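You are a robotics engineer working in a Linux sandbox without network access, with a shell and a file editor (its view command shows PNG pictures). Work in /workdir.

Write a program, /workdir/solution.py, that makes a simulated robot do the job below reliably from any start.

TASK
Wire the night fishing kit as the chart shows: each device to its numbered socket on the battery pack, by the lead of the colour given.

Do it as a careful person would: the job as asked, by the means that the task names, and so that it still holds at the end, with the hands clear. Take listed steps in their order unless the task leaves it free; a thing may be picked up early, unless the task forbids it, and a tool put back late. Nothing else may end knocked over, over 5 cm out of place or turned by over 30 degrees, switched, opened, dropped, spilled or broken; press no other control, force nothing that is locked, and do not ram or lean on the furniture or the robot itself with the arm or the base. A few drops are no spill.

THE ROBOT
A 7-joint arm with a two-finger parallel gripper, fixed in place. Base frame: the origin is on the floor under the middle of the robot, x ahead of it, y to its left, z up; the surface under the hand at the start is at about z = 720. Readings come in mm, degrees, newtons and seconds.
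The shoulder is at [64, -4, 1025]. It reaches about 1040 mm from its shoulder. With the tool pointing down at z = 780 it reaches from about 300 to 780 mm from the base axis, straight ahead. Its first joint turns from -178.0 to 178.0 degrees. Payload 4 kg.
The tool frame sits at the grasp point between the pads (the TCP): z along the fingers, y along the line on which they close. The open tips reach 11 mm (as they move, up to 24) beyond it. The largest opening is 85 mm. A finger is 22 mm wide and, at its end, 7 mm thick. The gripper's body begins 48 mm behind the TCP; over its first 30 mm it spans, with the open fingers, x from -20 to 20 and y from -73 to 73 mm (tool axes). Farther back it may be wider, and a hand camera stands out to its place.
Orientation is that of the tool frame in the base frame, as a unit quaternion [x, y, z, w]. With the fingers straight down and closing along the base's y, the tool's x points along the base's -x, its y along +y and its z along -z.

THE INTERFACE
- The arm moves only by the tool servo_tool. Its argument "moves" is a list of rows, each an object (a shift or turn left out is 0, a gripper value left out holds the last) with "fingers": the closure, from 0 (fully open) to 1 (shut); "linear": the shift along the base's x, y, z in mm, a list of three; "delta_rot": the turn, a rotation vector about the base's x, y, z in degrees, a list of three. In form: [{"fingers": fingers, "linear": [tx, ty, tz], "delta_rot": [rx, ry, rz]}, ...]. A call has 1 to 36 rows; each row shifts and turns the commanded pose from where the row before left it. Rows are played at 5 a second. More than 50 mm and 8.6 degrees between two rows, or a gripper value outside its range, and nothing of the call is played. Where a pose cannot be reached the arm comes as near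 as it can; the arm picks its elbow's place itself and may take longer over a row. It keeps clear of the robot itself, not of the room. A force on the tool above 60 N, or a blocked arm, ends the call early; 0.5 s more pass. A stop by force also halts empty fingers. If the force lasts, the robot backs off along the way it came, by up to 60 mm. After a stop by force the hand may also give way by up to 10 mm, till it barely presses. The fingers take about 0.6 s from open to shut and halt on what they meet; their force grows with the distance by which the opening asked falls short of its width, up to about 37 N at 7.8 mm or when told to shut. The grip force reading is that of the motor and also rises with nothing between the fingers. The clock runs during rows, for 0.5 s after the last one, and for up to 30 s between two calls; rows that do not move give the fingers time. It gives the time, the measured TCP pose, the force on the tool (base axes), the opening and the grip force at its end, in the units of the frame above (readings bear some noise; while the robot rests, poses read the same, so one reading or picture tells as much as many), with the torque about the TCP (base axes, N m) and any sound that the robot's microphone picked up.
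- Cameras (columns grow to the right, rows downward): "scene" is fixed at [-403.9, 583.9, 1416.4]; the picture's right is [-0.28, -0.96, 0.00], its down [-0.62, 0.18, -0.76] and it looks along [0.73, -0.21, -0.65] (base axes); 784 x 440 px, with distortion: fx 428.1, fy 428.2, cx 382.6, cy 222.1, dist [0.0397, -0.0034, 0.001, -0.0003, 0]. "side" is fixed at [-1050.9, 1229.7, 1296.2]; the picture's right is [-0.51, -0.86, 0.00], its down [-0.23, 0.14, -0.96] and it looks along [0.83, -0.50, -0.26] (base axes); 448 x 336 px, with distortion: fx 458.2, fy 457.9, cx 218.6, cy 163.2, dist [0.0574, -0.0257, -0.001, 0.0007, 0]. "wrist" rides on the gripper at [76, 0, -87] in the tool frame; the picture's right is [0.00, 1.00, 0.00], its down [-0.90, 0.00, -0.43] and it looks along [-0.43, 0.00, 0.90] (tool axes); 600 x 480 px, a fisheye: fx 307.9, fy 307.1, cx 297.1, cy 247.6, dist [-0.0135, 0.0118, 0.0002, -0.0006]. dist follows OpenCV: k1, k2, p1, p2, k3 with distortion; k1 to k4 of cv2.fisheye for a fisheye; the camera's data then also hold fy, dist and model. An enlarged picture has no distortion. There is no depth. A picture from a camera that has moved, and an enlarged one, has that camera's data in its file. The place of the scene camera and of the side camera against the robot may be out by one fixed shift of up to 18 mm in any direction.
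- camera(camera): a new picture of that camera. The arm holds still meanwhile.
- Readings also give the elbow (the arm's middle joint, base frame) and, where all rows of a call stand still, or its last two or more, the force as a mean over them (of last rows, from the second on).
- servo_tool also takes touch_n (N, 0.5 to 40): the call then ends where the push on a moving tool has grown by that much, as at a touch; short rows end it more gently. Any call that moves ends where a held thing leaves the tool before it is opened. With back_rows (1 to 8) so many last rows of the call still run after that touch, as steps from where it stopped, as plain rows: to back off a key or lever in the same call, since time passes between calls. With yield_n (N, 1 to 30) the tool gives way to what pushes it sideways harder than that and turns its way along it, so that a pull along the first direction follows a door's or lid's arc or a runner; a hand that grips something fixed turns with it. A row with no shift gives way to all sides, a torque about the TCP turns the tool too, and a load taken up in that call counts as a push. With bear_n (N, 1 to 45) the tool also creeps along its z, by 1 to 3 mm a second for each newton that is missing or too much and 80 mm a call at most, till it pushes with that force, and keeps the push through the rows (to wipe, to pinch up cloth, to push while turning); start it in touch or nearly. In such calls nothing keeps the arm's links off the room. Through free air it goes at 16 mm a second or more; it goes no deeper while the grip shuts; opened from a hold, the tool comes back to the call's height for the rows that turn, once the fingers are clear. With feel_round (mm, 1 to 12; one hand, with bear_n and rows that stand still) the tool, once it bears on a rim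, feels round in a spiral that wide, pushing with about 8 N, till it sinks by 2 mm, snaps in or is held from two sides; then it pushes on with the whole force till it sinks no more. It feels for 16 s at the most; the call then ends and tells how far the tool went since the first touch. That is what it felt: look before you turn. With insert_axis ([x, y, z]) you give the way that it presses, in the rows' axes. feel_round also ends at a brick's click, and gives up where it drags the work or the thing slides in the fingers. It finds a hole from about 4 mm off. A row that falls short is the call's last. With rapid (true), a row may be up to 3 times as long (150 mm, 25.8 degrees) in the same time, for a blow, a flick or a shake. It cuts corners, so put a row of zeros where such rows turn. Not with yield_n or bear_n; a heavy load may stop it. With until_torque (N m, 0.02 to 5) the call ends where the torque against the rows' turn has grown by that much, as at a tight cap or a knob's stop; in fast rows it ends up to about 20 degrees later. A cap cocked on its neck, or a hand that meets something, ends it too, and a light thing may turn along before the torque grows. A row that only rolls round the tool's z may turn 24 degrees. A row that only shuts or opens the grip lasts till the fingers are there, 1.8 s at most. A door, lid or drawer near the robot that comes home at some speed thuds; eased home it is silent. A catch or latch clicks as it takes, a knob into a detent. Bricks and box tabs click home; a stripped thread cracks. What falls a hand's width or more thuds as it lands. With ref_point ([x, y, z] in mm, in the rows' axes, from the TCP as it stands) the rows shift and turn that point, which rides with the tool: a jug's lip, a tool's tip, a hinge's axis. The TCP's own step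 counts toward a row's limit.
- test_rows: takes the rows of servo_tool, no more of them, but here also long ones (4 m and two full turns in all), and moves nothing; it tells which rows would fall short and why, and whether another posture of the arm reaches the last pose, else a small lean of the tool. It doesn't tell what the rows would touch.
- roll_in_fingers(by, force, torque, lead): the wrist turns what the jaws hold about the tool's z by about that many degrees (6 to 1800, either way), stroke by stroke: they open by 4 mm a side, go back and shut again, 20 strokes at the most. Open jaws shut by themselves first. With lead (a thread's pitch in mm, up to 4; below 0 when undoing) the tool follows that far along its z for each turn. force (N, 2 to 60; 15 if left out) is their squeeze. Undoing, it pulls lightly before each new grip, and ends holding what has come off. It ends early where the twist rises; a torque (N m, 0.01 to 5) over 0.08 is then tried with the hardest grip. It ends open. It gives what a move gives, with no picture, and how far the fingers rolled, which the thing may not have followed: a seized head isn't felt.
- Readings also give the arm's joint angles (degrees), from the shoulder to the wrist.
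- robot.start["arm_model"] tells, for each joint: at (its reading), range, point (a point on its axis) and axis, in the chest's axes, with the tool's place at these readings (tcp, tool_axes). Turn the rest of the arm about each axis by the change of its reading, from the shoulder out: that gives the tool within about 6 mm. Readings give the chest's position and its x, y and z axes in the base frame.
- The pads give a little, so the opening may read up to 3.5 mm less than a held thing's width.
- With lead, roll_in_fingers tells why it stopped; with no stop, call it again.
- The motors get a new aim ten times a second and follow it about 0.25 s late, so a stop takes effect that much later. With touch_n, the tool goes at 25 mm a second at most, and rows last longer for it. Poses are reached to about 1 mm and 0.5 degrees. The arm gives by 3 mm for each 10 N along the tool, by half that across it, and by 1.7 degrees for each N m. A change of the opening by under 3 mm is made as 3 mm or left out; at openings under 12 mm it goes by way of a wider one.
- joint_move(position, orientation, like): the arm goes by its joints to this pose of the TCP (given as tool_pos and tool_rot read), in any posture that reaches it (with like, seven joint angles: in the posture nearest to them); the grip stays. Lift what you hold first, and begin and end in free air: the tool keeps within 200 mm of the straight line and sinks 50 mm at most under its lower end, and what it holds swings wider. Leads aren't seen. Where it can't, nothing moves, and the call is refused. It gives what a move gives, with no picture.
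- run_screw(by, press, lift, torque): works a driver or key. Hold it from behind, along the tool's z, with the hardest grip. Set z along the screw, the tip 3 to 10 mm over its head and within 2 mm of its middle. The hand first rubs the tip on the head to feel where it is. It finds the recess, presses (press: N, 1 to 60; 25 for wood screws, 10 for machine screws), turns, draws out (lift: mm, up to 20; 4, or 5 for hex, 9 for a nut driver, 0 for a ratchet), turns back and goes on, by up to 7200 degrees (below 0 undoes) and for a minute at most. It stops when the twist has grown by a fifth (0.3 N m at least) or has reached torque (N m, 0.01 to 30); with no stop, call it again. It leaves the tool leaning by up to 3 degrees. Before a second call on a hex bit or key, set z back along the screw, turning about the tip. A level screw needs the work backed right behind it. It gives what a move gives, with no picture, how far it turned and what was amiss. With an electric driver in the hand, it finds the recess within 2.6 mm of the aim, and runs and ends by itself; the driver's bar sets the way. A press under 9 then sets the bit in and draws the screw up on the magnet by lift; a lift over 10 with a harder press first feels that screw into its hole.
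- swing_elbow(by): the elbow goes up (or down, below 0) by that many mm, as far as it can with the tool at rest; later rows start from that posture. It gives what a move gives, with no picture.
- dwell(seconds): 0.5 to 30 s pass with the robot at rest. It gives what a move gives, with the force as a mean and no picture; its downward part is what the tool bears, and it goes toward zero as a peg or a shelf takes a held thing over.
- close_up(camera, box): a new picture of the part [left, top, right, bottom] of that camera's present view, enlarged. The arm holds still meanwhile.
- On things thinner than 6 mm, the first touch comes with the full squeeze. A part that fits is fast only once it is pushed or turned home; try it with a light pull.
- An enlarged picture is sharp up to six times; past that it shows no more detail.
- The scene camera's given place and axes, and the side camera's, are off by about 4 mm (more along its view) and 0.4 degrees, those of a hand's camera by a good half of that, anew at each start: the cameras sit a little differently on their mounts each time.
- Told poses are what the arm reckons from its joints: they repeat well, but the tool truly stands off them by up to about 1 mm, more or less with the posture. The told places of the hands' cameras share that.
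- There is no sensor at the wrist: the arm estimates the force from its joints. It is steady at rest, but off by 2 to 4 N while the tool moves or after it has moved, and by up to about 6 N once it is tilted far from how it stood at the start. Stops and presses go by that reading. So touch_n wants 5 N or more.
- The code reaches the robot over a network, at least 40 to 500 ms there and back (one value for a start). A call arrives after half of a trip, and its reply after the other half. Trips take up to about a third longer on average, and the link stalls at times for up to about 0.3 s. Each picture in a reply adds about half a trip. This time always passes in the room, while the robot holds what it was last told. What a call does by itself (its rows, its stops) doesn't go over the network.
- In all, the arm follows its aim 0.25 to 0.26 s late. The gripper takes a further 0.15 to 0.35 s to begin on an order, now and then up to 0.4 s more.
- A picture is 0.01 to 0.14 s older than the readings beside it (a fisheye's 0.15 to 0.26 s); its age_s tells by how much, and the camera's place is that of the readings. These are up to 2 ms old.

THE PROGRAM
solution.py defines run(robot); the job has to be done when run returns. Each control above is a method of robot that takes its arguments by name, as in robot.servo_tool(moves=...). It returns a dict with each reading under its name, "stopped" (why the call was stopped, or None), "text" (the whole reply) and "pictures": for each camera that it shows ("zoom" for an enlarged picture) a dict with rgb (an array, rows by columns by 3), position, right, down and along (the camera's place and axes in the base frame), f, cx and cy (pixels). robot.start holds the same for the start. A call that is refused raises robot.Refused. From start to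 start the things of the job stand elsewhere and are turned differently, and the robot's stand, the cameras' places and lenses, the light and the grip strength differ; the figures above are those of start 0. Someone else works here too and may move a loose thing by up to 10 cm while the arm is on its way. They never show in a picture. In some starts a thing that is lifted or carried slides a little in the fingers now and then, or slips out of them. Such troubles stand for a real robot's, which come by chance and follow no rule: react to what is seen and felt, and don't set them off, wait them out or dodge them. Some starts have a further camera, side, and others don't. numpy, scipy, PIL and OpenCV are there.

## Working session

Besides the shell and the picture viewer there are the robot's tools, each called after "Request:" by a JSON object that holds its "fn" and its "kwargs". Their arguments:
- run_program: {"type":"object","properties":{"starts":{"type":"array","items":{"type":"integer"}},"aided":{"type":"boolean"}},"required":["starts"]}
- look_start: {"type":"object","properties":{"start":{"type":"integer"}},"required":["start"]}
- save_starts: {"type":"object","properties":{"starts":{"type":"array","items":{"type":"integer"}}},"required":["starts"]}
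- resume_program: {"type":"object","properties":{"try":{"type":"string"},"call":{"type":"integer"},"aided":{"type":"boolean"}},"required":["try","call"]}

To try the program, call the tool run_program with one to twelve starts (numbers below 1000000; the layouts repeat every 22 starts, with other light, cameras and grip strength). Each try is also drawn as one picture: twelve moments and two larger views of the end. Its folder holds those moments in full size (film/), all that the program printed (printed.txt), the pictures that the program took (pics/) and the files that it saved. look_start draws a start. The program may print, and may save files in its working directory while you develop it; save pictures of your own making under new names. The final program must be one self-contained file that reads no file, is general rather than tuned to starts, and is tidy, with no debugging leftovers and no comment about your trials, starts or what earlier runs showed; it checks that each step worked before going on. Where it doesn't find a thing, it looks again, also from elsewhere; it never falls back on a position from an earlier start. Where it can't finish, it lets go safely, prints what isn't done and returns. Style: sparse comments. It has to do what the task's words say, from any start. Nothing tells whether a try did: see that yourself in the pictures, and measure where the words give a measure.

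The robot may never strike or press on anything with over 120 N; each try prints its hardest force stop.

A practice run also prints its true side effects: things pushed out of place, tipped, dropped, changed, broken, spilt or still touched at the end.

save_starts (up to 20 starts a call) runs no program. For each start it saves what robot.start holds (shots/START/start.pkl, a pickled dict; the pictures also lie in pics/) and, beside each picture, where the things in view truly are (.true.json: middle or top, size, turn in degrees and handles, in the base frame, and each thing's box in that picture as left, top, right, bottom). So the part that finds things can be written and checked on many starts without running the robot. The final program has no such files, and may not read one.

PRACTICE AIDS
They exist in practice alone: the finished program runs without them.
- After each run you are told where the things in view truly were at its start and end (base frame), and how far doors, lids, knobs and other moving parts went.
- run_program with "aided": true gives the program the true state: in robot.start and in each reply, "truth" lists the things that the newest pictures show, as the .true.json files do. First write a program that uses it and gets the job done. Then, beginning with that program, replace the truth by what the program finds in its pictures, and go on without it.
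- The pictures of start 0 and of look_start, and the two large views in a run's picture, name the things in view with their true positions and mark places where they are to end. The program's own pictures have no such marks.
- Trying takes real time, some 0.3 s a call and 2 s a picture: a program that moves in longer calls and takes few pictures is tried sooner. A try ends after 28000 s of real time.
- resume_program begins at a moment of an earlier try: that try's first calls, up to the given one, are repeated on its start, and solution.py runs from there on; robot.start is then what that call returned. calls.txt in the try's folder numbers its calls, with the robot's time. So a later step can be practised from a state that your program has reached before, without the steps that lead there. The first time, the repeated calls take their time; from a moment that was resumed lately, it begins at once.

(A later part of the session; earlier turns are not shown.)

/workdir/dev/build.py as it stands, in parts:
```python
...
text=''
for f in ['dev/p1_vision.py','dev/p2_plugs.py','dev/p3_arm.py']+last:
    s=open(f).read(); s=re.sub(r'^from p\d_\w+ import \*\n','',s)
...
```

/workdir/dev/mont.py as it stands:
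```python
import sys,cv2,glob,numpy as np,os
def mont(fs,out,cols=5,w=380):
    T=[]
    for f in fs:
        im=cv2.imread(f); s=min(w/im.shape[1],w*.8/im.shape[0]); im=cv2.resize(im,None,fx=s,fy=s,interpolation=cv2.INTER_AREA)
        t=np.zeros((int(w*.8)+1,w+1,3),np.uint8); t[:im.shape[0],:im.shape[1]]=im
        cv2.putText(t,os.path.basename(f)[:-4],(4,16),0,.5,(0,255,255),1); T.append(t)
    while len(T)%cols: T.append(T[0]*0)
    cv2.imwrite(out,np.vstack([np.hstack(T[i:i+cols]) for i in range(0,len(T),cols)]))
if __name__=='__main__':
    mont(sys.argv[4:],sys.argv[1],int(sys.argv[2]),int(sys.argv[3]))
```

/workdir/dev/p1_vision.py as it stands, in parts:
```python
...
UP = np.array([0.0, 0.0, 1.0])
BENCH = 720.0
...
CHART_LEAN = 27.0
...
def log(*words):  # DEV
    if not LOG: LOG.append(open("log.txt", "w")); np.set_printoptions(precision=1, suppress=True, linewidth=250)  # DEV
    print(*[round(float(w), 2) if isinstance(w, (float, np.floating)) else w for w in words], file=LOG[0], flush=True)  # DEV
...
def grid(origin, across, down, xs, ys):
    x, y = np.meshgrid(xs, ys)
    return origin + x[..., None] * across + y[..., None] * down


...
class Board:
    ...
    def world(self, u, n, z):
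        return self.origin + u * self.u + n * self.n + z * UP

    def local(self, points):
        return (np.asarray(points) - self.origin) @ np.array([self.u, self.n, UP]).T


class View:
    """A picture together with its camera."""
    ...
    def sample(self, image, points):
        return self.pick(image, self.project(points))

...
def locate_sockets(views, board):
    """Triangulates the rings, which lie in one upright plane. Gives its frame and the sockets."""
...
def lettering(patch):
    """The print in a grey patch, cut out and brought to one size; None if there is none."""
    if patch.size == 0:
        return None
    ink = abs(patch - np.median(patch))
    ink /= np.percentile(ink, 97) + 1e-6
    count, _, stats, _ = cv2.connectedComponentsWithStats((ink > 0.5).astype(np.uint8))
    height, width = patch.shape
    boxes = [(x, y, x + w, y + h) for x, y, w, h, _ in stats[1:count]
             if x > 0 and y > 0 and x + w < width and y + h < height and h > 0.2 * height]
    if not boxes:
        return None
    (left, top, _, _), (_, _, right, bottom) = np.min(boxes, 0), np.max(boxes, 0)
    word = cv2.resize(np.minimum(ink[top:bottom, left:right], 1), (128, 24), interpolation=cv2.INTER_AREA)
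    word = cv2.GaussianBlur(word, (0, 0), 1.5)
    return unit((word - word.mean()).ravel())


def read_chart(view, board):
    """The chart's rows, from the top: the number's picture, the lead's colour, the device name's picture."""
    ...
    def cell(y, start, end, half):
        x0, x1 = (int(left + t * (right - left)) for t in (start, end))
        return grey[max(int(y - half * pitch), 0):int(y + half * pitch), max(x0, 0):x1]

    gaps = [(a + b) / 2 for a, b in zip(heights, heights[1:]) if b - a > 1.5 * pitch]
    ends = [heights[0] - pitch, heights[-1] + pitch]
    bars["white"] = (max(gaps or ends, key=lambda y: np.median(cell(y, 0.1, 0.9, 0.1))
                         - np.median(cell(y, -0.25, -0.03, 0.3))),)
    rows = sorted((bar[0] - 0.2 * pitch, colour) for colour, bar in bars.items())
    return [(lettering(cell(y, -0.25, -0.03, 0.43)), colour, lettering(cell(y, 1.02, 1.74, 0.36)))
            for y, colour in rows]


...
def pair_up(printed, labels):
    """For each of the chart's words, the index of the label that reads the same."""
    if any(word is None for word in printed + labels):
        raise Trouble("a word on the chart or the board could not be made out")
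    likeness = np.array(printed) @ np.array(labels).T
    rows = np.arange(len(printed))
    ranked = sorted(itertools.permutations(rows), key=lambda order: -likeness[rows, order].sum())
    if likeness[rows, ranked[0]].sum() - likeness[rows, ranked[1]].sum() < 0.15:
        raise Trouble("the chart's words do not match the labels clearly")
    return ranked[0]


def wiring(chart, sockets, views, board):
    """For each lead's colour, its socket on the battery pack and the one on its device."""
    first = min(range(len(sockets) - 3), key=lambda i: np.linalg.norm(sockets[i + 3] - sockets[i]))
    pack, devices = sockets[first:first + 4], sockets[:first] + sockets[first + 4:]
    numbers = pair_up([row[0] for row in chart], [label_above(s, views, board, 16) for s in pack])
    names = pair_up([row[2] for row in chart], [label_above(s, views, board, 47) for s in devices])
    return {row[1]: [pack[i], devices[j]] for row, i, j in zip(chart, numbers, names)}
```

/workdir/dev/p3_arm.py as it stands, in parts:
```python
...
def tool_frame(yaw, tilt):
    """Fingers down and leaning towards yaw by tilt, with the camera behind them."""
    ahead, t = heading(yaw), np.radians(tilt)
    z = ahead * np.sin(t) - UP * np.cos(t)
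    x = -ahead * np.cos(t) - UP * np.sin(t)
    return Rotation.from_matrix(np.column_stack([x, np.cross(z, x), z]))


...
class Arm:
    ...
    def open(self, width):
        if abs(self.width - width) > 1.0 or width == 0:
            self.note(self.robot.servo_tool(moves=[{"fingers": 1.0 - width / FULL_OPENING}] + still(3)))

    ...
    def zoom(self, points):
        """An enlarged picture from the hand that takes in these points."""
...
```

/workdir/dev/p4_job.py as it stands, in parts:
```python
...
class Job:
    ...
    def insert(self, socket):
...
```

```bash
cd /workdir && cat runs/013_start1/log.txt | cut -c1-260
```

```text
[464.3, -118.4, 1079.3] [387.6, -119.2, 1165.8] [0.0, 1.0, 0.0, 0.0] [ 0.4 -0.  -0.9] [10.6, 16.6, 37.4, 83.6, -10.0, 83.3, -153.3] []
[444.4, -117.9, 1079.0] [367.9, -118.6, 1165.7] [0.001, 1.0, 0.0, -0.001] [ 0.4 -0.  -0.9] [11.6, 13.7, 37.6, 87.1, -8.4, 82.1, -153.7] []
[464.4, -117.9, 1079.1] [388.2, -118.9, 1165.9] [0.0, 1.0, 0.0, -0.001] [ 0.4 -0.  -0.9] [10.7, 16.6, 37.4, 83.6, -10.0, 83.3, -153.3] []
[444.9, -118.4, 1079.2] [368.7, -119.2, 1165.7] [0.0, 1.0, 0.0, 0.0] [ 0.4 -0.  -0.9] [11.5, 13.8, 37.6, 86.9, -8.4, 82.2, -153.6] []
[463.8, -117.8, 1079.5] [387.6, -118.8, 1166.3] [0.0, 1.0, 0.0, 0.0] [ 0.4 -0.  -0.9] [10.7, 16.5, 37.4, 83.6, -10.0, 83.3, -153.3] []
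[444.4, -118.4, 1079.0] [368.1, -119.1, 1165.5] [0.0, 1.0, 0.0, 0.0] [ 0.4 -0.  -0.9] [11.6, 13.7, 37.6, 87.0, -8.4, 82.1, -153.6] []
[464.3, -118.4, 1079.9] [388.1, -119.2, 1166.2] [0.0, 1.0, 0.0, 0.0] [ 0.4 -0.  -0.9] [10.6, 16.6, 37.4, 83.5, -10.1, 83.3, -153.2] []
[444.9, -118.4, 1078.9] [368.7, -119.3, 1165.6] [0.0, 1.0, 0.0, 0.0] [ 0.4 -0.  -0.9] [11.6, 13.8, 37.7, 86.9, -8.5, 82.2, -153.6] []
[464.4, -118.2, 1079.2] [388.2, -119.0, 1166.1] [0.0, 1.0, 0.0, 0.0] [ 0.4 -0.  -0.9] [10.7, 16.6, 37.5, 83.5, -10.1, 83.3, -153.3] []
[445.0, -118.0, 1079.7] [368.4, -119.0, 1166.5] [0.0, 1.0, 0.0, 0.0] [ 0.4 -0.  -0.9] [11.6, 13.8, 37.7, 86.9, -8.4, 82.3, -153.7] []
t: 17.5
tool_pos: [445.0, -118.0, 1079.7]
tool_rot: [0.0, 1.0, 0.0, 0.0]
ft_force: [-0.4, 0.0, 1.4]
mean force: [-0.6, -0.16, 1.31]
ft_torque: [0.3, -0.07, -0.07]
width: 85.2
gripper_force: 0.1
joint angles: [11.6, 13.8, 37.7, 86.9, -8.4, 82.3, -153.7]
elbow: [162.8, 13.9, 1432.9]
joints allow a turn about the tool's z of: [20.0, -340.0]
chest position: [-0.0, 0.1, 1024.9]
chest axes: [[1.0, 0.0, 0.0], [0.0, 1.0, 0.0], [0.0, 0.0, 1.0]]
```

```bash
cd /workdir && for s in 5 11; do echo == $s; grep -E "MOVE|hold|truth|PUSH|TROUBLE|STOPPED|seen" runs/010_start$s/log.txt | cut -c1-110 | awk '/truth-fit/{printf "   |%s", substr($0,14); next} {printf "\n%s", $0}' | grep -E "hold|TROUB|STOP|MOVE" | cut -c1-150; done
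```

```text
== 5
MOVE white [ 24.9 -99.3 726.5] -> [ 24.7   0.  772. ]
  hold [0.4 0.  0. ] pitch 0.04 q 0.69   | [ 0.9  0.8 -1.9] z 727.0 tilt 90 fitpitch -3.34 yaw 0.33
  hold [0.3 0.  0.1] pitch -0.32 q 0.99   | [ 1.   0.7 -1.6] z 798.0 tilt 94 fitpitch -0.38 yaw 0.17
  hold [-0.   0.  -0.3] pitch -0.09 q 1.0   | [ 0.3  0.4 -1.5] z 770.0 tilt 94 fitpitch -0.34 yaw -0.12
MOVE blue [ 82.  -65.9 726.5] -> [-19.1  -0.  771.7]
  hold [1.1 0.  0.2] pitch 0.42 q 0.71   | [-1.2  1.2  0.4] z 727.0 tilt 90 fitpitch 0.41 yaw -0.39
  hold [ 0.   0.  -0.2] pitch -0.33 q 0.97   | [-2.1  0.6  0.5] z 801.0 tilt 89 fitpitch -0.48 yaw 0.04
  hold [-0.2 -0.  -0.1] pitch 0.2 q 0.93   | [-2.   0.4  0.7] z 773.0 tilt 89 fitpitch 0.15 yaw 0.01
MOVE white [166.2 -90.9 726.5] -> [277.2  -0.  771.6]
  hold [0.5 0.  0. ] pitch -0.08 q 1.0   | [-0.8  1.   0.5] z 727.0 tilt 90 fitpitch -0.1 yaw 0.77
  hold [0.3 0.  0. ] pitch -0.29 q 0.96   | [-0.9  0.4  0.5] z 800.0 tilt 90 fitpitch -0.13 yaw 0.33
  hold [ 0.2  0.  -0.1] pitch -0.33 q 0.75   | [-1.3  0.6  0.5] z 772.0 tilt 90 fitpitch -0.47 yaw -0.11
MOVE blue [-64.1 -82.9 726.5] -> [-277.2    0.   772.1]
  hold [0.2 0.  0. ] pitch 0.37 q 0.87   | [-1.1  1.2  0.5] z 727.0 tilt 90 fitpitch 0.37 yaw -0.0
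  hold [0.4 0.  0.1] pitch -0.4 q 0.95   | [-1.4  0.5  0.1] z 800.0 tilt 90 fitpitch -0.38 yaw 0.22
  hold [ 0.2  0.  -0. ] pitch -0.13 q 0.75   | [-2.4  0.2 -0.3] z 772.0 tilt 90 fitpitch -0.1 yaw 0.11
MOVE red [253.7 -82.4 726.5] -> [-165.1    0.   771.9]
  hold [0.8 0.  0.1] pitch -0.27 q 0.54   | [-1.2  1.1  0.4] z 727.0 tilt 90 fitpitch -0.28 yaw -0.25
  STOPPED stopped in row 8: the force on the tool changed by as much as was asked; the commanded pose now lies
TROUBLE the lead caught on something
MOVE white [ 190.5 -109.7  726.5] -> [277.2  -0.  771.6]
  hold [0.9 0.  0.1] pitch 0.37 q 0.94   | [-1.7  1.6  0.4] z 727.0 tilt 91 fitpitch 0.36 yaw 0.02
  hold [0.3 0.  0.1] pitch 0.06 q 0.82   | [-1.3  0.4  0.1] z 800.0 tilt 90 fitpitch -0.24 yaw 0.08
  hold [-0.1 -0.  -0.3] pitch -0.73 q 0.94   | [-0.8  0.1  0.3] z 772.0 tilt 90 fitpitch -0.41 yaw -0.08
MOVE green [-213.8 -124.2  726.5] -> [167.5  -0.  771.8]
  hold [1.7 0.  0.2] pitch -0.24 q 0.62   | [-1.8  1.6  0.3] z 727.0 tilt 91 fitpitch -0.25 yaw 0.65
  hold [-0.3  0.  -0.5] pitch 0.19 q 1.0   | [-0.4  0.5 -0.5] z 799.0 tilt 92 fitpitch 0.13 yaw -0.37
  hold [ 0.2  0.1 -0.1] pitch -0.18 q 0.9   | [ 0.   0.8 -0.6] z 772.0 tilt 92 fitpitch -0.05 yaw 0.0
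MOVE green [-120.4 -183.4  726.5] -> [-63.1   0.  772. ]
  hold [ 0.3  0.  -0. ] pitch -0.73 q 0.99   | [-1.4 -0.4 -0.5] z 726.0 tilt 90 fitpitch -0.74 yaw 0.56
  hold [-0.2  0.1 -0.4] pitch 0.74 q 0.69   | [-1.3  1.1  0.3] z 800.0 tilt 91 fitpitch 0.88 yaw 0.45
  hold [-0.1  0.  -0.4] pitch -0.62 q 1.0   | [-2.   0.7  0.8] z 773.0 tilt 90 fitpitch -0.46 yaw 0.01
MOVE red [ 207.1 -145.5  726.5] -> [-165.1    0.   771.9]
  hold [ 2.  -0.   0.2] pitch -0.01 q 0.69   | [-1.5  0.9  0.2] z 727.0 tilt 91 fitpitch -0.03 yaw -0.47
  hold [ 0.2 -0.  -0.1] pitch -0.68 q 1.0   | [-1.4  0.7 -0.4] z 800.0 tilt 90 fitpitch -0.75 yaw -0.25
  hold [ 0.2  0.  -0. ] pitch 0.06 q 0.83   | [-1.6  0.6 -0.1] z 772.0 tilt 91 fitpitch -0.17 yaw 0.2
MOVE red [ 120.1 -200.6  726.5] -> [ 68.6   0.  771.8]
  hold [ 0.4 -0.1  0.1] pitch 0.07 q 0.79   | [-2.9  0.7 -0.6] z 726.0 tilt 90 fitpitch 0.05 yaw 0.0
  hold [ 0.4  0.1 -0. ] pitch -0.31 q 0.75   | [-0.9  0.3  0. ] z 800.0 tilt 90 fitpitch -0.21 yaw -0.46
  hold [ 0.1  0.  -0.2] pitch -0.14 q 0.94   | [-1.6  0.4  0.4] z 771.0 tilt 90 fitpitch -0.25 yaw 0.14
== 11
MOVE white [224.2 -68.4 726.5] -> [277.   0. 771.]
  hold [0.6 0.  0. ] pitch -0.57 q 0.96   | [-1.4  0.   0.5] z 727.0 tilt 90 fitpitch -0.58 yaw 0.2
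  hold [-0.2  0.  -0.3] pitch -0.03 q 0.81   | [-1.6  0.1  0.8] z 800.0 tilt 90 fitpitch 0.03 yaw 0.49
  hold [ 0.  -0.  -0.2] pitch -0.32 q 0.95   | [-1.1  0.1  0.3] z 771.0 tilt 90 fitpitch -0.24 yaw -0.03
MOVE white [ 81.7 -66.3 726.5] -> [ 24.1   0.  770.8]
  hold [ 0.6 -0.   0. ] pitch -0.31 q 0.87   | [-1.5 -0.3  0.5] z 727.0 tilt 90 fitpitch -0.32 yaw -0.74
  hold [0.2 0.  0.1] pitch -0.51 q 0.87   | [-2.1  0.1 -0.1] z 800.0 tilt 91 fitpitch -0.24 yaw -0.27
  hold [ 0.2  0.  -0. ] pitch -0.28 q 0.82   | [-1.7 -0.2  0.2] z 771.0 tilt 91 fitpitch -0.03 yaw 0.05
MOVE blue [  61.1 -157.2  726.5] -> [-20.   -0.  770.8]
  hold [ 0.7 -0.   0.1] pitch -0.14 q 1.0   | [-1.3  0.   0.4] z 727.0 tilt 90 fitpitch -0.16 yaw -0.12
  hold [ 0.1 -0.  -0.4] pitch -1.02 q 0.97   | [-1.3 -0.2  0.6] z 800.0 tilt 90 fitpitch -1.01 yaw -0.01
  hold [0.1 0.  0.1] pitch 0.36 q 0.87   | [-1.8  0.2  0.6] z 772.0 tilt 91 fitpitch 0.37 yaw -0.42
MOVE blue [ -76.2 -109.5  726.5] -> [-277.    -0.   771.2]
  hold [0.1 0.  0. ] pitch -0.06 q 0.73   | [-1.1 -0.3  0.5] z 727.0 tilt 90 fitpitch -0.07 yaw -0.59
  hold [ 0.4 -0.  -0.1] pitch -1.64 q 1.0   | [-1.4  0.3  0.4] z 800.0 tilt 90 fitpitch -1.81 yaw 0.24
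  hold [ 0.  -0.  -0.3] pitch -0.28 q 1.0   | [-1.6  0.6  0.4] z 771.0 tilt 92 fitpitch -0.27 yaw -0.09
MOVE red [ 128.4 -106.4  726.5] -> [-165.5   -0.   770.9]
  hold [ 0.2  0.  -0. ] pitch -0.74 q 0.88   | [-1.5  0.3  0.5] z 727.0 tilt 90 fitpitch -0.76 yaw -0.88
  hold [ 0.3 -0.  -0. ] pitch -0.58 q 0.96   | [-1.8  0.3  0.5] z 800.0 tilt 91 fitpitch -0.48 yaw -0.15
  hold [ 0.1 -0.  -0. ] pitch 0.48 q 0.89   | [-2.   0.   0.3] z 772.0 tilt 92 fitpitch 0.6 yaw -0.17
MOVE red [ 127.6 -166.2  726.5] -> [ 68.    0.  770.9]
  hold [0.9 0.  0.1] pitch 0.41 q 0.07   | [-2.5 -0.   0.4] z 727.0 tilt 90 fitpitch 0.4 yaw 0.27
TROUBLE the plug has shifted in the fingers
MOVE red [ 128.9 -164.3  726.5] -> [ 68.    0.  770.9]
  hold [0.3 0.  0.1] pitch 0.27 q 0.14   | [-2.1 -0.   0.5] z 727.0 tilt 90 fitpitch 0.26 yaw 0.16
TROUBLE the plug has shifted in the fingers
MOVE red [ 127.3 -162.   726.5] -> [ 68.    0.  770.9]
  hold [0.3 0.  0.1] pitch 0.21 q 0.07   | [-1.7  0.5  0.5] z 727.0 tilt 91 fitpitch 0.2 yaw -0.56
TROUBLE the plug has shifted in the fingers
MOVE green [-218.  -122.1  726.5] -> [167.1  -0.  771. ]
TROUBLE the plug is hemmed in
MOVE green [-217.9 -121.8  726.5] -> [167.1  -0.  771. ]
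TROUBLE the plug is hemmed in
MOVE red [  50.2 -157.8  726.5] -> [ 68.    0.  770.9]
  hold [0.7 0.  0.1] pitch 0.65 q 0.3   | [-2.   0.   0.4] z 727.0 tilt 90 fitpitch 0.64 yaw 0.77
TROUBLE the plug has shifted in the fingers
MOVE green [-218.4 -121.9  726.5] -> [167.1  -0.  771. ]
TROUBLE the plug is hemmed in
MOVE red [  49.6 -156.9  726.5] -> [ 68.    0.  770.9]
  hold [0.2 0.1 0. ] pitch 0.23 q 0.47   | [-1.8 -0.6  0.5] z 727.0 tilt 90 fitpitch 0.22 yaw -0.41
  hold [ 0.1  0.  -0.4] pitch -1.37 q 0.97   | [-2.   0.6  0.3] z 800.0 tilt 89 fitpitch -1.58 yaw -0.08
  hold [ 0.1 -0.  -0.1] pitch -0.68 q 0.93   | [-2.   0.2  0.4] z 771.0 tilt 91 fitpitch -0.7 yaw -0.11
MOVE green [-208.4 -197.2  726.5] -> [167.1  -0.  771. ]
  hold [ 0.8 -0.   0.1] pitch -0.33 q 0.88   | [-0.5  0.1  0.4] z 727.0 tilt 90 fitpitch -0.34 yaw -0.32
  hold [0.8 0.  0.4] pitch -0.9 q 1.0   | [-1.6  0.4  0.2] z 800.0 tilt 90 fitpitch -1.28 yaw 0.29
  hold [-0.2  0.  -0.4] pitch -0.04 q 0.98   | [-1.8  0.1 -0.5] z 770.0 tilt 91 fitpitch 0.05 yaw 0.06
MOVE green [-113.5 -209.2  726.5] -> [-63.8  -0.  770.8]
  hold [0.8 0.  0.1] pitch -0.06 q 0.78   | [-0.1  0.   0.4] z 727.0 tilt 90 fitpitch -0.07 yaw -0.26
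  hold [ 1.3 -0.   0.9] pitch -1.82 q 0.9   | [-0.3 -0.1 -1.3] z 799.0 tilt 90 fitpitch -2.04 yaw 0.02
  hold [-0.1 -0.  -0.3] pitch -0.58 q 0.91   | [-0.4 -0.2 -0.8] z 770.0 tilt 92 fitpitch -0.72 yaw -0.06
```

```bash
cd /workdir && grep -E "SURVEY|MOVE|STOP" runs/010_start5/log.txt | cut -c1-260 | head -14; ls runs/010_start5/film; awk '$2>300 && $2<400' runs/010_start5/calls.txt | grep -E "camera|close" | tr '\n' ';'
```

```text
SURVEY t 55.9 {'g': '--', 'b': '--', 'w': '--', 'r': '--'} ['g(-214,-124,-2,q0.99)', 'g(-359,-118,-1,q0.90)', 'b(-61,-81,9,q0.96)', 'b(82,-66,6,q0.95)', 'w(166,-91,-3,q1.00)', 'w(25,-99,6,q0.98)', 'r(254,-82,-43,q0.99)', 'r(370,-173,-40,q0.82)']
MOVE white [ 24.9 -99.3 726.5] -> [ 24.7   0.  772. ]
SURVEY t 117.1 {'g': '--', 'b': '--', 'w': 'X-', 'r': '--'} ['g(-214,-124,-3,q1.00)', 'g(-359,-118,-1,q0.90)', 'b(82,-66,6,q1.00)', 'b(-61,-82,8,q0.98)', 'w(166,-91,-1,q0.99)', 'r(254,-82,-42,q0.98)', 'r(371,-173,-40,q0.79)']
MOVE blue [ 82.  -65.9 726.5] -> [-19.1  -0.  771.7]
SURVEY t 178.7 {'g': '--', 'b': 'X-', 'w': 'X-', 'r': '--'} ['g(-214,-124,-3,q1.00)', 'g(-359,-118,-1,q0.89)', 'b(-64,-83,-8,q1.00)', 'w(166,-91,-2,q0.99)', 'r(254,-82,-42,q0.99)', 'r(370,-173,-40,q0.82)']
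MOVE white [166.2 -90.9 726.5] -> [277.2  -0.  771.6]
SURVEY t 239.4 {'g': '--', 'b': 'X-', 'w': 'XX', 'r': '--'} ['g(-214,-124,-2,q0.99)', 'g(-359,-118,-2,q0.93)', 'b(-64,-83,-8,q1.00)', 'r(370,-173,-41,q0.85)', 'r(254,-83,-43,q0.85)']
MOVE blue [-64.1 -82.9 726.5] -> [-277.2    0.   772.1]
SURVEY t 306.6 {'g': '--', 'b': 'XX', 'w': 'XX', 'r': '--'} ['g(-359,-119,-1,q0.88)', 'g(-214,-124,-0,q0.78)', 'r(254,-82,-41,q0.94)', 'r(370,-173,-40,q0.83)']
MOVE red [253.7 -82.4 726.5] -> [-165.1    0.   771.9]
  STOPPED stopped in row 8: the force on the tool changed by as much as was asked; the commanded pose now lies on the row's line, as far along as the tool got short by [-72.6 -17.8  -0.5] force [5.8, 1.1, -2.5]
SURVEY t 360.1 {'g': '--', 'b': 'XX', 'w': 'X-', 'r': '--'} ['g(-359,-118,0,q0.85)', 'g(-214,-124,-2,q0.83)', 'w(191,-110,-30,q0.97)', 'r(208,-143,-9,q1.00)', 'r(371,-174,-30,q0.80)']
MOVE white [ 190.5 -109.7  726.5] -> [277.2  -0.  771.6]
SURVEY t 421.8 {'g': '--', 'b': 'XX', 'w': 'XX', 'r': '--'} ['g(-359,-119,0,q0.84)', 'g(-214,-124,-1,q0.80)', 'r(371,-173,-30,q0.83)', 'r(207,-145,-10,q0.72)']
00_0s.png
01_36s.png
02_75s.png
03_101s.png
04_128s.png
05_162s.png
06_230s.png
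07_295s.png
08_365s.png
09_455s.png
10_631s.png
11_734s.png
178 301.4 s camera;180 304.2 s camera;182 306.8 s camera;184 310.5 s close_up;188 317.8 s close_up;190 320.1 s close_up;191 320.6 s camera;196 329.6 s close_up;197 329.9 s camera;207 355.0 s camera;209 357.7 s camera;211 360.4 s camera;213 365.3 s close_up;217 372.1 s close_up;219 374.3 s close_up;220 374.8 s camera;226 385.2 s close_up;227 385.6 s camera;230 395.4 s close_up;231 395.7 s camera;
```

```bash
cd /workdir && ls runs/010_start5/pics | grep -E "^(17[89]|18|19|20|21[01]).*png" | tr '\n' ' '; python3 dev/mont.py v/m.png 3 600 $(ls runs/010_start5/pics/*.png | grep -E "/(178|180|182|191|197|207|209|211)_")
```

```text
178_zoom.png 180_zoom.png 181_wrist.png 189_zoom.png 190_wrist.png 194_zoom.png 195_wrist.png 198_zoom.png 199_wrist.png 204_zoom.png 206_wrist.png 210_wrist.png 
```

View /workdir/v/m.png

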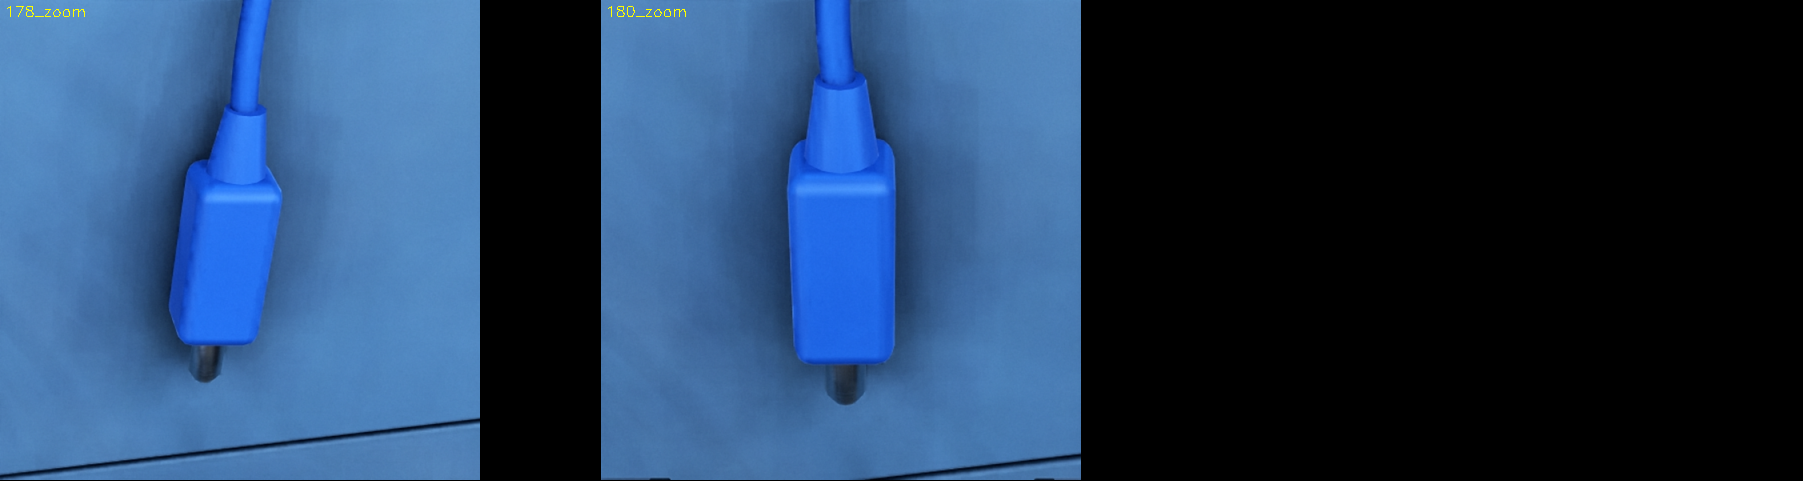

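```bash
cd /workdir && cat > dev/pics.py <<'EOF'
import sys,glob,os
# usage: pics.py rundir t0 t1 -> picture files taken between those times
d,t0,t1=sys.argv[1],float(sys.argv[2]),float(sys.argv[3])
calls=[l.split() for l in open(d+'/calls.txt') if 'camera' in l or 'close_up' in l]
files=sorted(f for f in glob.glob(d+'/pics/*.png') if not os.path.basename(f).startswith('000'))
files.sort(key=lambda f:int(os.path.basename(f).split('_')[0]))
print(' '.join(f for c,f in zip(calls,files) if t0<=float(c[1])<=t1))
EOF
python3 dev/pics.py runs/010_start5 300 361; python3 dev/mont.py v/m.png 4 480 $(python3 dev/pics.py runs/010_start5 300 361)
```

```text
runs/010_start5/pics/210_wrist.png runs/010_start5/pics/212_wrist.png runs/010_start5/pics/214_wrist.png runs/010_start5/pics/217_zoom.png runs/010_start5/pics/221_zoom.png runs/010_start5/pics/223_zoom.png runs/010_start5/pics/224_wrist.png runs/010_start5/pics/230_zoom.png runs/010_start5/pics/231_wrist.png runs/010_start5/pics/242_wrist.png runs/010_start5/pics/244_wrist.png runs/010_start5/pics/246_wrist.png
```

View /workdir/v/m.png

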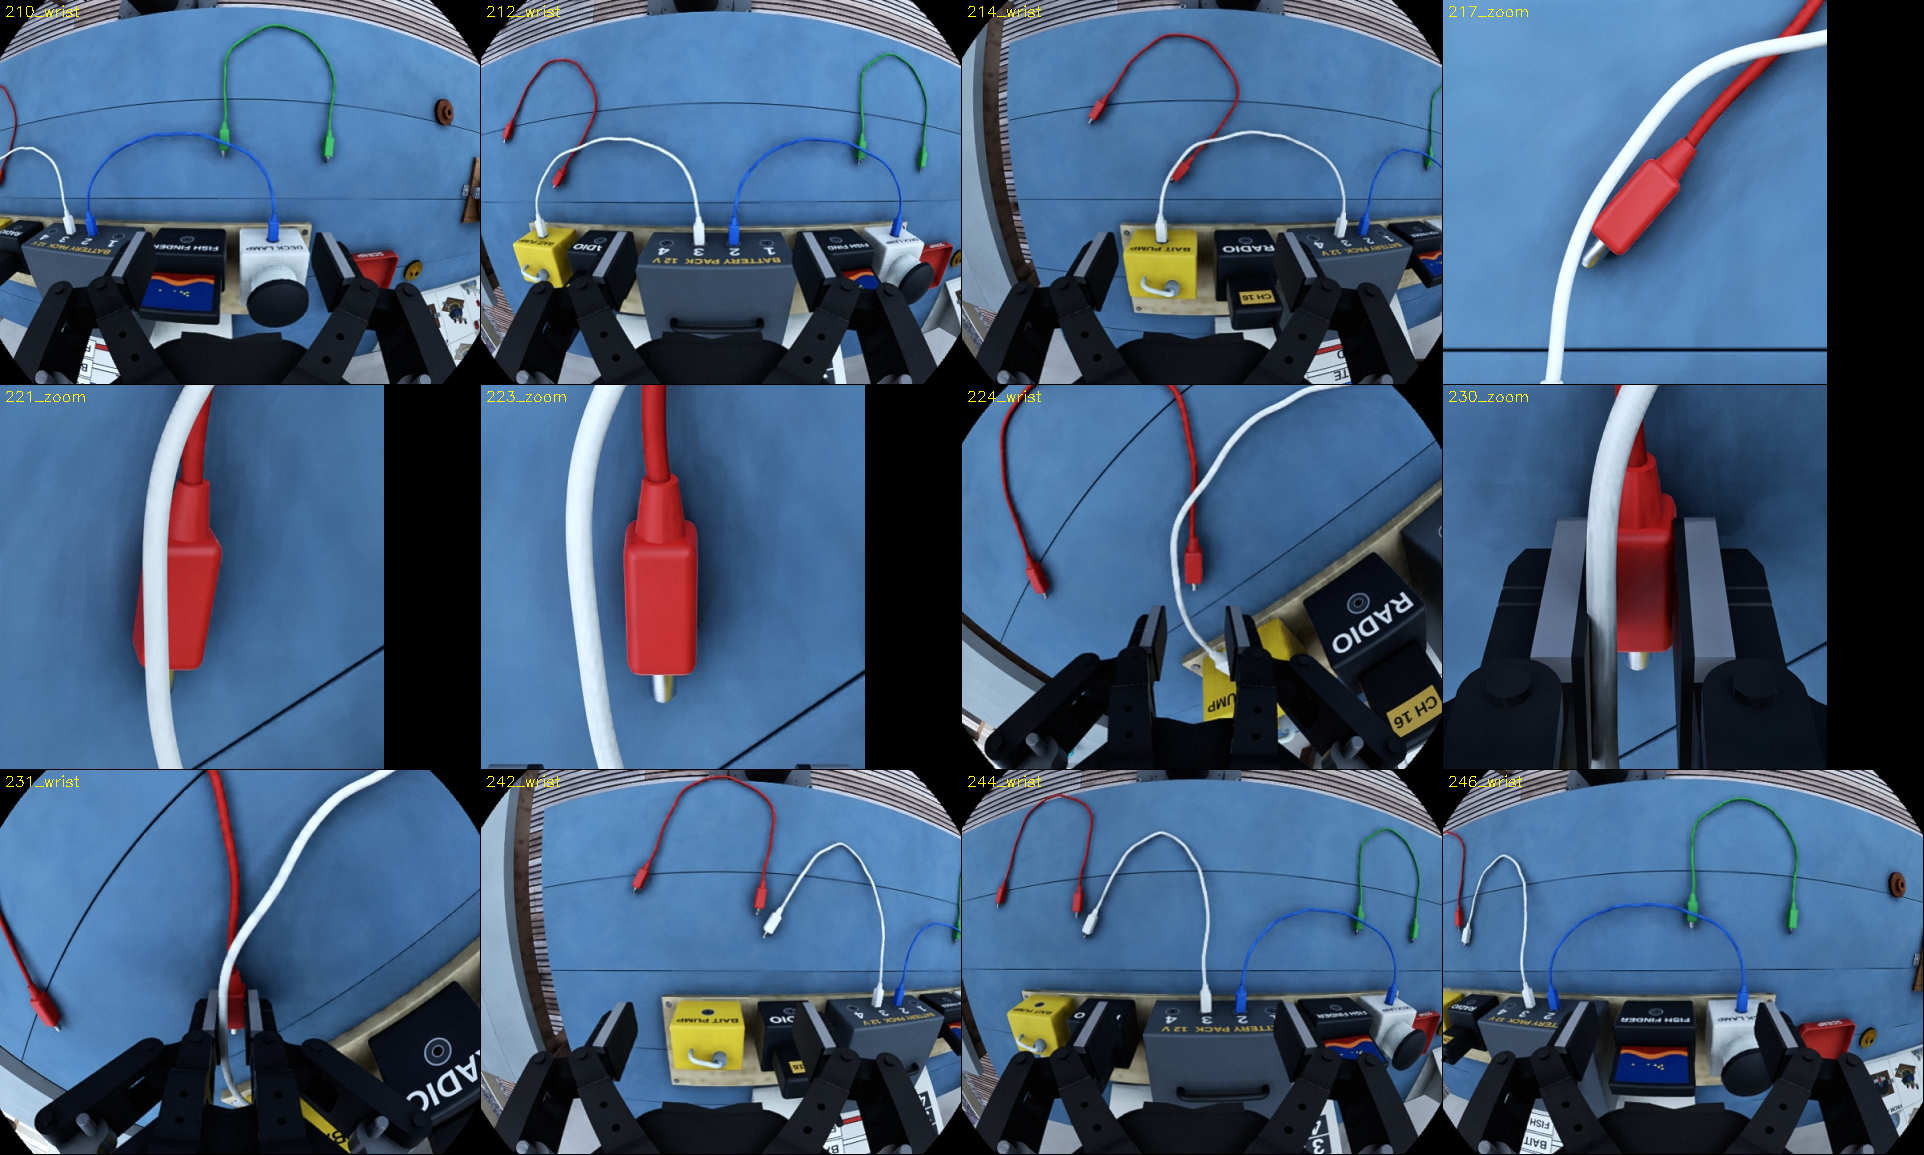

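```bash
cd /workdir && cat > dev/t13.py <<'EOF'
import sys,json,glob,os,subprocess
sys.path.insert(0,'dev')
from p4_job import *
import p1_vision
from PIL import Image
def load(f,shift):
    d=json.load(open(f[:-4]+'.json')); d['rgb']=np.array(Image.open(f).convert('RGB'))
    return View(d,shift)
run,yaw,shift=sys.argv[1],float(sys.argv[2]),np.array(eval(sys.argv[3]))
origin=np.array(eval(sys.argv[4]))
z=sorted(glob.glob(run+'/pics/*zoom.png'))[1:]
k=int(sys.argv[5])
z=z[6*k:6*k+6]; print(z)
board=Board(origin,yaw)
views=[load(f,tool_frame(yaw,25).apply(shift)) for f in z[:5]]
board,sockets=locate_sockets(views,board)
board=Board(np.mean([sockets[0], sockets[-1]], 0) * [1, 1, 0], board.yaw)
patches=[]
old=p1_vision.lettering
def spy(p):
    r=old(p); patches.append((p,r is None)); return r
p1_vision.lettering=spy
chart=read_chart(load(z[5],tool_frame(yaw,48).apply(shift)),board)
try: print(wiring(chart,sockets,views,board).keys())
except Trouble as t: print(t)
im=np.zeros((4*130,4*400,3),np.uint8)
for i,(p,bad) in enumerate(patches):
    p=p[:125,:395]; im[i//4*130:i//4*130+p.shape[0],i%4*400:i%4*400+p.shape[1]]=p[...,None]*([0.6,0.6,1] if bad else [1,1,1])
cv2.imwrite('v/m.png',im)
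EOF
python3 dev/t13.py runs/010_start1 0 "[-5.9,2.4,4.2]" "[618.4,182.1,0]" 0; cp v/m.png v/m1.png; grep -E "^board|^shift" runs/010_start11/log.txt
```

```text
['runs/010_start1/pics/015_zoom.png', 'runs/010_start1/pics/017_zoom.png', 'runs/010_start1/pics/019_zoom.png', 'runs/010_start1/pics/022_zoom.png', 'runs/010_start1/pics/024_zoom.png', 'runs/010_start1/pics/027_zoom.png']
a word on the chart or the board could not be made out
shift [-4.4  2.2  1. ] 0.97
board [486.  531.1   0. ] 45.01 {'green': [-64, 167], 'blue': [-20, -277], 'white': [24, 277], 'red': [68, -166]}
```

View /workdir/v/m.png

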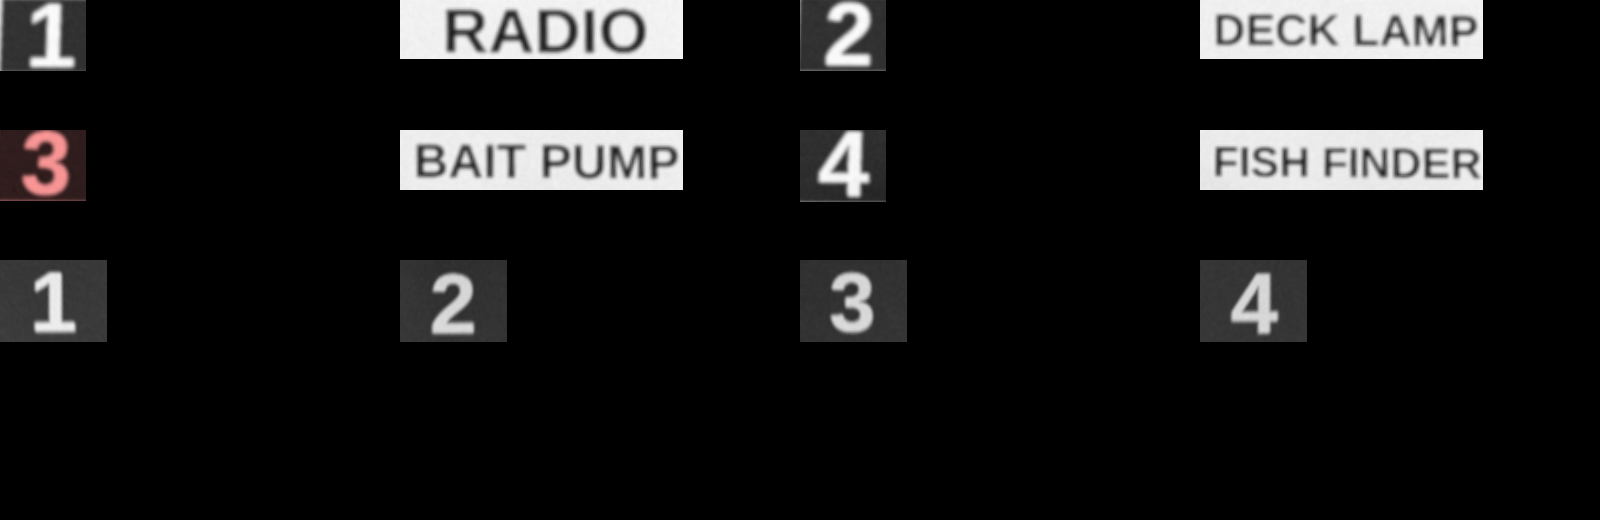

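```bash
cd /workdir && cat >> dev/t13.py <<'EOF'
view=load(z[5],tool_frame(yaw,48).apply(shift))
slope = UP * np.cos(np.radians(CHART_LEAN)) + board.n * np.sin(np.radians(CHART_LEAN))
steps = np.arange(-260.0, 260.0, 0.5)
sheet = view.sample(view.rgb, grid(board.world(0, 280, BENCH + 140), board.u, -slope, steps, steps))
cv2.imwrite('v/m2.png',sheet[100:750,:,::-1])
EOF
python3 dev/t13.py runs/010_start1 0 "[-5.9,2.4,4.2]" "[618.4,182.1,0]" 0
```

```text
['runs/010_start1/pics/015_zoom.png', 'runs/010_start1/pics/017_zoom.png', 'runs/010_start1/pics/019_zoom.png', 'runs/010_start1/pics/022_zoom.png', 'runs/010_start1/pics/024_zoom.png', 'runs/010_start1/pics/027_zoom.png']
a word on the chart or the board could not be made out[ WARN:0@1.748] global loadsave.cpp:1063 imwrite_ Unsupported depth image for selected encoder is fallbacked to CV_8U.
```

View /workdir/v/m2.png

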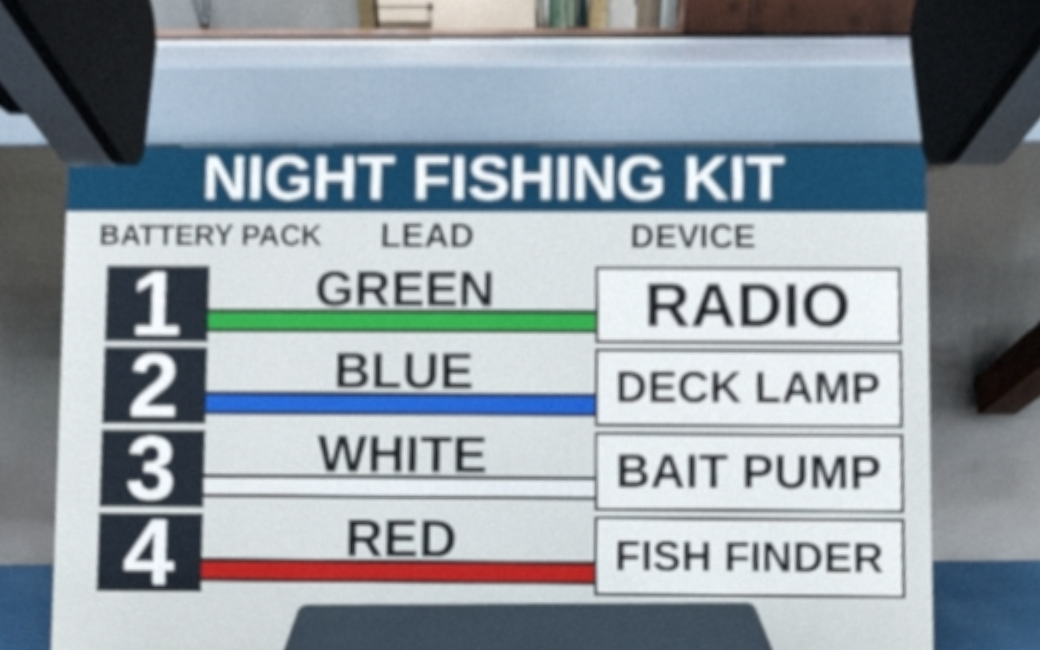

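```bash
cd /workdir && python3 - <<'EOF'
import re
p='dev/p1_vision.py'; s=open(p).read()
s=s.replace("""    ink /= np.percentile(ink, 97) + 1e-6
""","""    ink = np.maximum(ink - np.percentile(ink, 10, axis=1, keepdims=True), 0)
    ink /= np.percentile(ink, 97) + 1e-6
""")
s=s.replace("""    rows = sorted((bar[0] - 0.2 * pitch, colour) for colour, bar in bars.items())
    return [(lettering(cell(y, -0.25, -0.03, 0.43)), colour, lettering(cell(y, 1.02, 1.74, 0.36)))""","""    rows = sorted((bar[0] - 0.22 * pitch, colour) for colour, bar in bars.items())
    return [(lettering(cell(y, -0.24, -0.03, 0.52)), colour, lettering(cell(y, 1.02, 1.765, 0.38)))""")
s=s.replace("""    if likeness[rows, ranked[0]].sum()""","""    log("margin", likeness[rows, ranked[0]].min(), likeness[rows, ranked[0]].sum() - likeness[rows, ranked[1]].sum())  # DEV
    if likeness[rows, ranked[0]].sum()""")
open(p,'w').write(s)
EOF
cat > dev/t14.py <<'EOF'
import sys,json,glob,os,re
sys.path.insert(0,'dev')
from p4_job import *
import p1_vision
from PIL import Image
p1_vision.log=lambda *a: print('  ',*[round(float(w),2) if isinstance(w,(float,np.floating)) else w for w in a],end='')
def load(f,shift):
    d=json.load(open(f[:-4]+'.json')); d['rgb']=np.array(Image.open(f).convert('RGB'))
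    return View(d,shift)
for run in sorted(glob.glob('runs/*')):
    if not os.path.exists(run+'/log.txt'): continue
    L=open(run+'/log.txt').read()
    m=re.search(r'^board \[(.*?)\] (\S+)',L,re.M); sh=re.findall(r'^shift \[(.*?)\]',L,re.M)
    if not m or not sh: continue
    origin=np.array(m[1].split(),float); yaw=float(m[2]); shift=np.array(sh[-1].split(),float)
    zs=sorted(glob.glob(run+'/pics/*zoom.png'))[len(sh):]
    for k in range(len(re.findall('^sockets',L,re.M))):
        z=zs[6*k:6*k+6]; print('\n',run,k,end='')
        try:
            board=Board(origin,yaw)
            views=[load(f,tool_frame(yaw,25).apply(shift)) for f in z[:5]]
            board,sockets=locate_sockets(views,board)
            board=Board(np.mean([sockets[0], sockets[-1]], 0) * [1, 1, 0], board.yaw)
            chart=read_chart(load(z[5],tool_frame(yaw,48).apply(shift)),board)
            print({c[0]:[round(board.local(s)[0]) for s in v] for c,v in wiring(chart,sockets,views,board).items()},end='')
        except Exception as t: print(repr(t),end='')
EOF
python3 dev/t14.py
```

```text
 runs/008_start0 0   margin 0.98 0.8   margin 0.95 1.61{'g': [-64, 167], 'b': [-20, -277], 'w': [24, 277], 'r': [68, -166]}
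 runs/010_start1 0   margin 0.96 0.77   margin 0.87 1.57{'g': [-63, 168], 'b': [-19, -277], 'w': [25, 277], 'r': [69, -165]}
 runs/010_start1 1   margin 0.97 0.75   margin 0.88 1.58{'g': [-64, 167], 'b': [-20, -277], 'w': [24, 277], 'r': [68, -165]}
 runs/010_start1 2   margin 0.98 0.74   margin 0.91 1.59{'g': [-63, 167], 'b': [-20, -277], 'w': [24, 277], 'r': [68, -165]}
 runs/010_start11 0   margin 0.98 0.79   margin 0.96 1.61{'g': [-63, 168], 'b': [-19, -278], 'w': [25, 278], 'r': [69, -165]}
 runs/010_start11 1   margin 0.98 0.77   margin 0.94 1.65{'g': [-64, 167], 'b': [-20, -277], 'w': [24, 277], 'r': [68, -166]}
 runs/010_start5 0   margin 0.99 0.79   margin 0.9 1.62{'g': [-63, 168], 'b': [-19, -277], 'w': [25, 277], 'r': [69, -165]}
 runs/010_start7 0   margin 0.98 0.78   margin 0.97 1.65{'g': [-63, 168], 'b': [-19, -278], 'w': [25, 278], 'r': [69, -165]}
```

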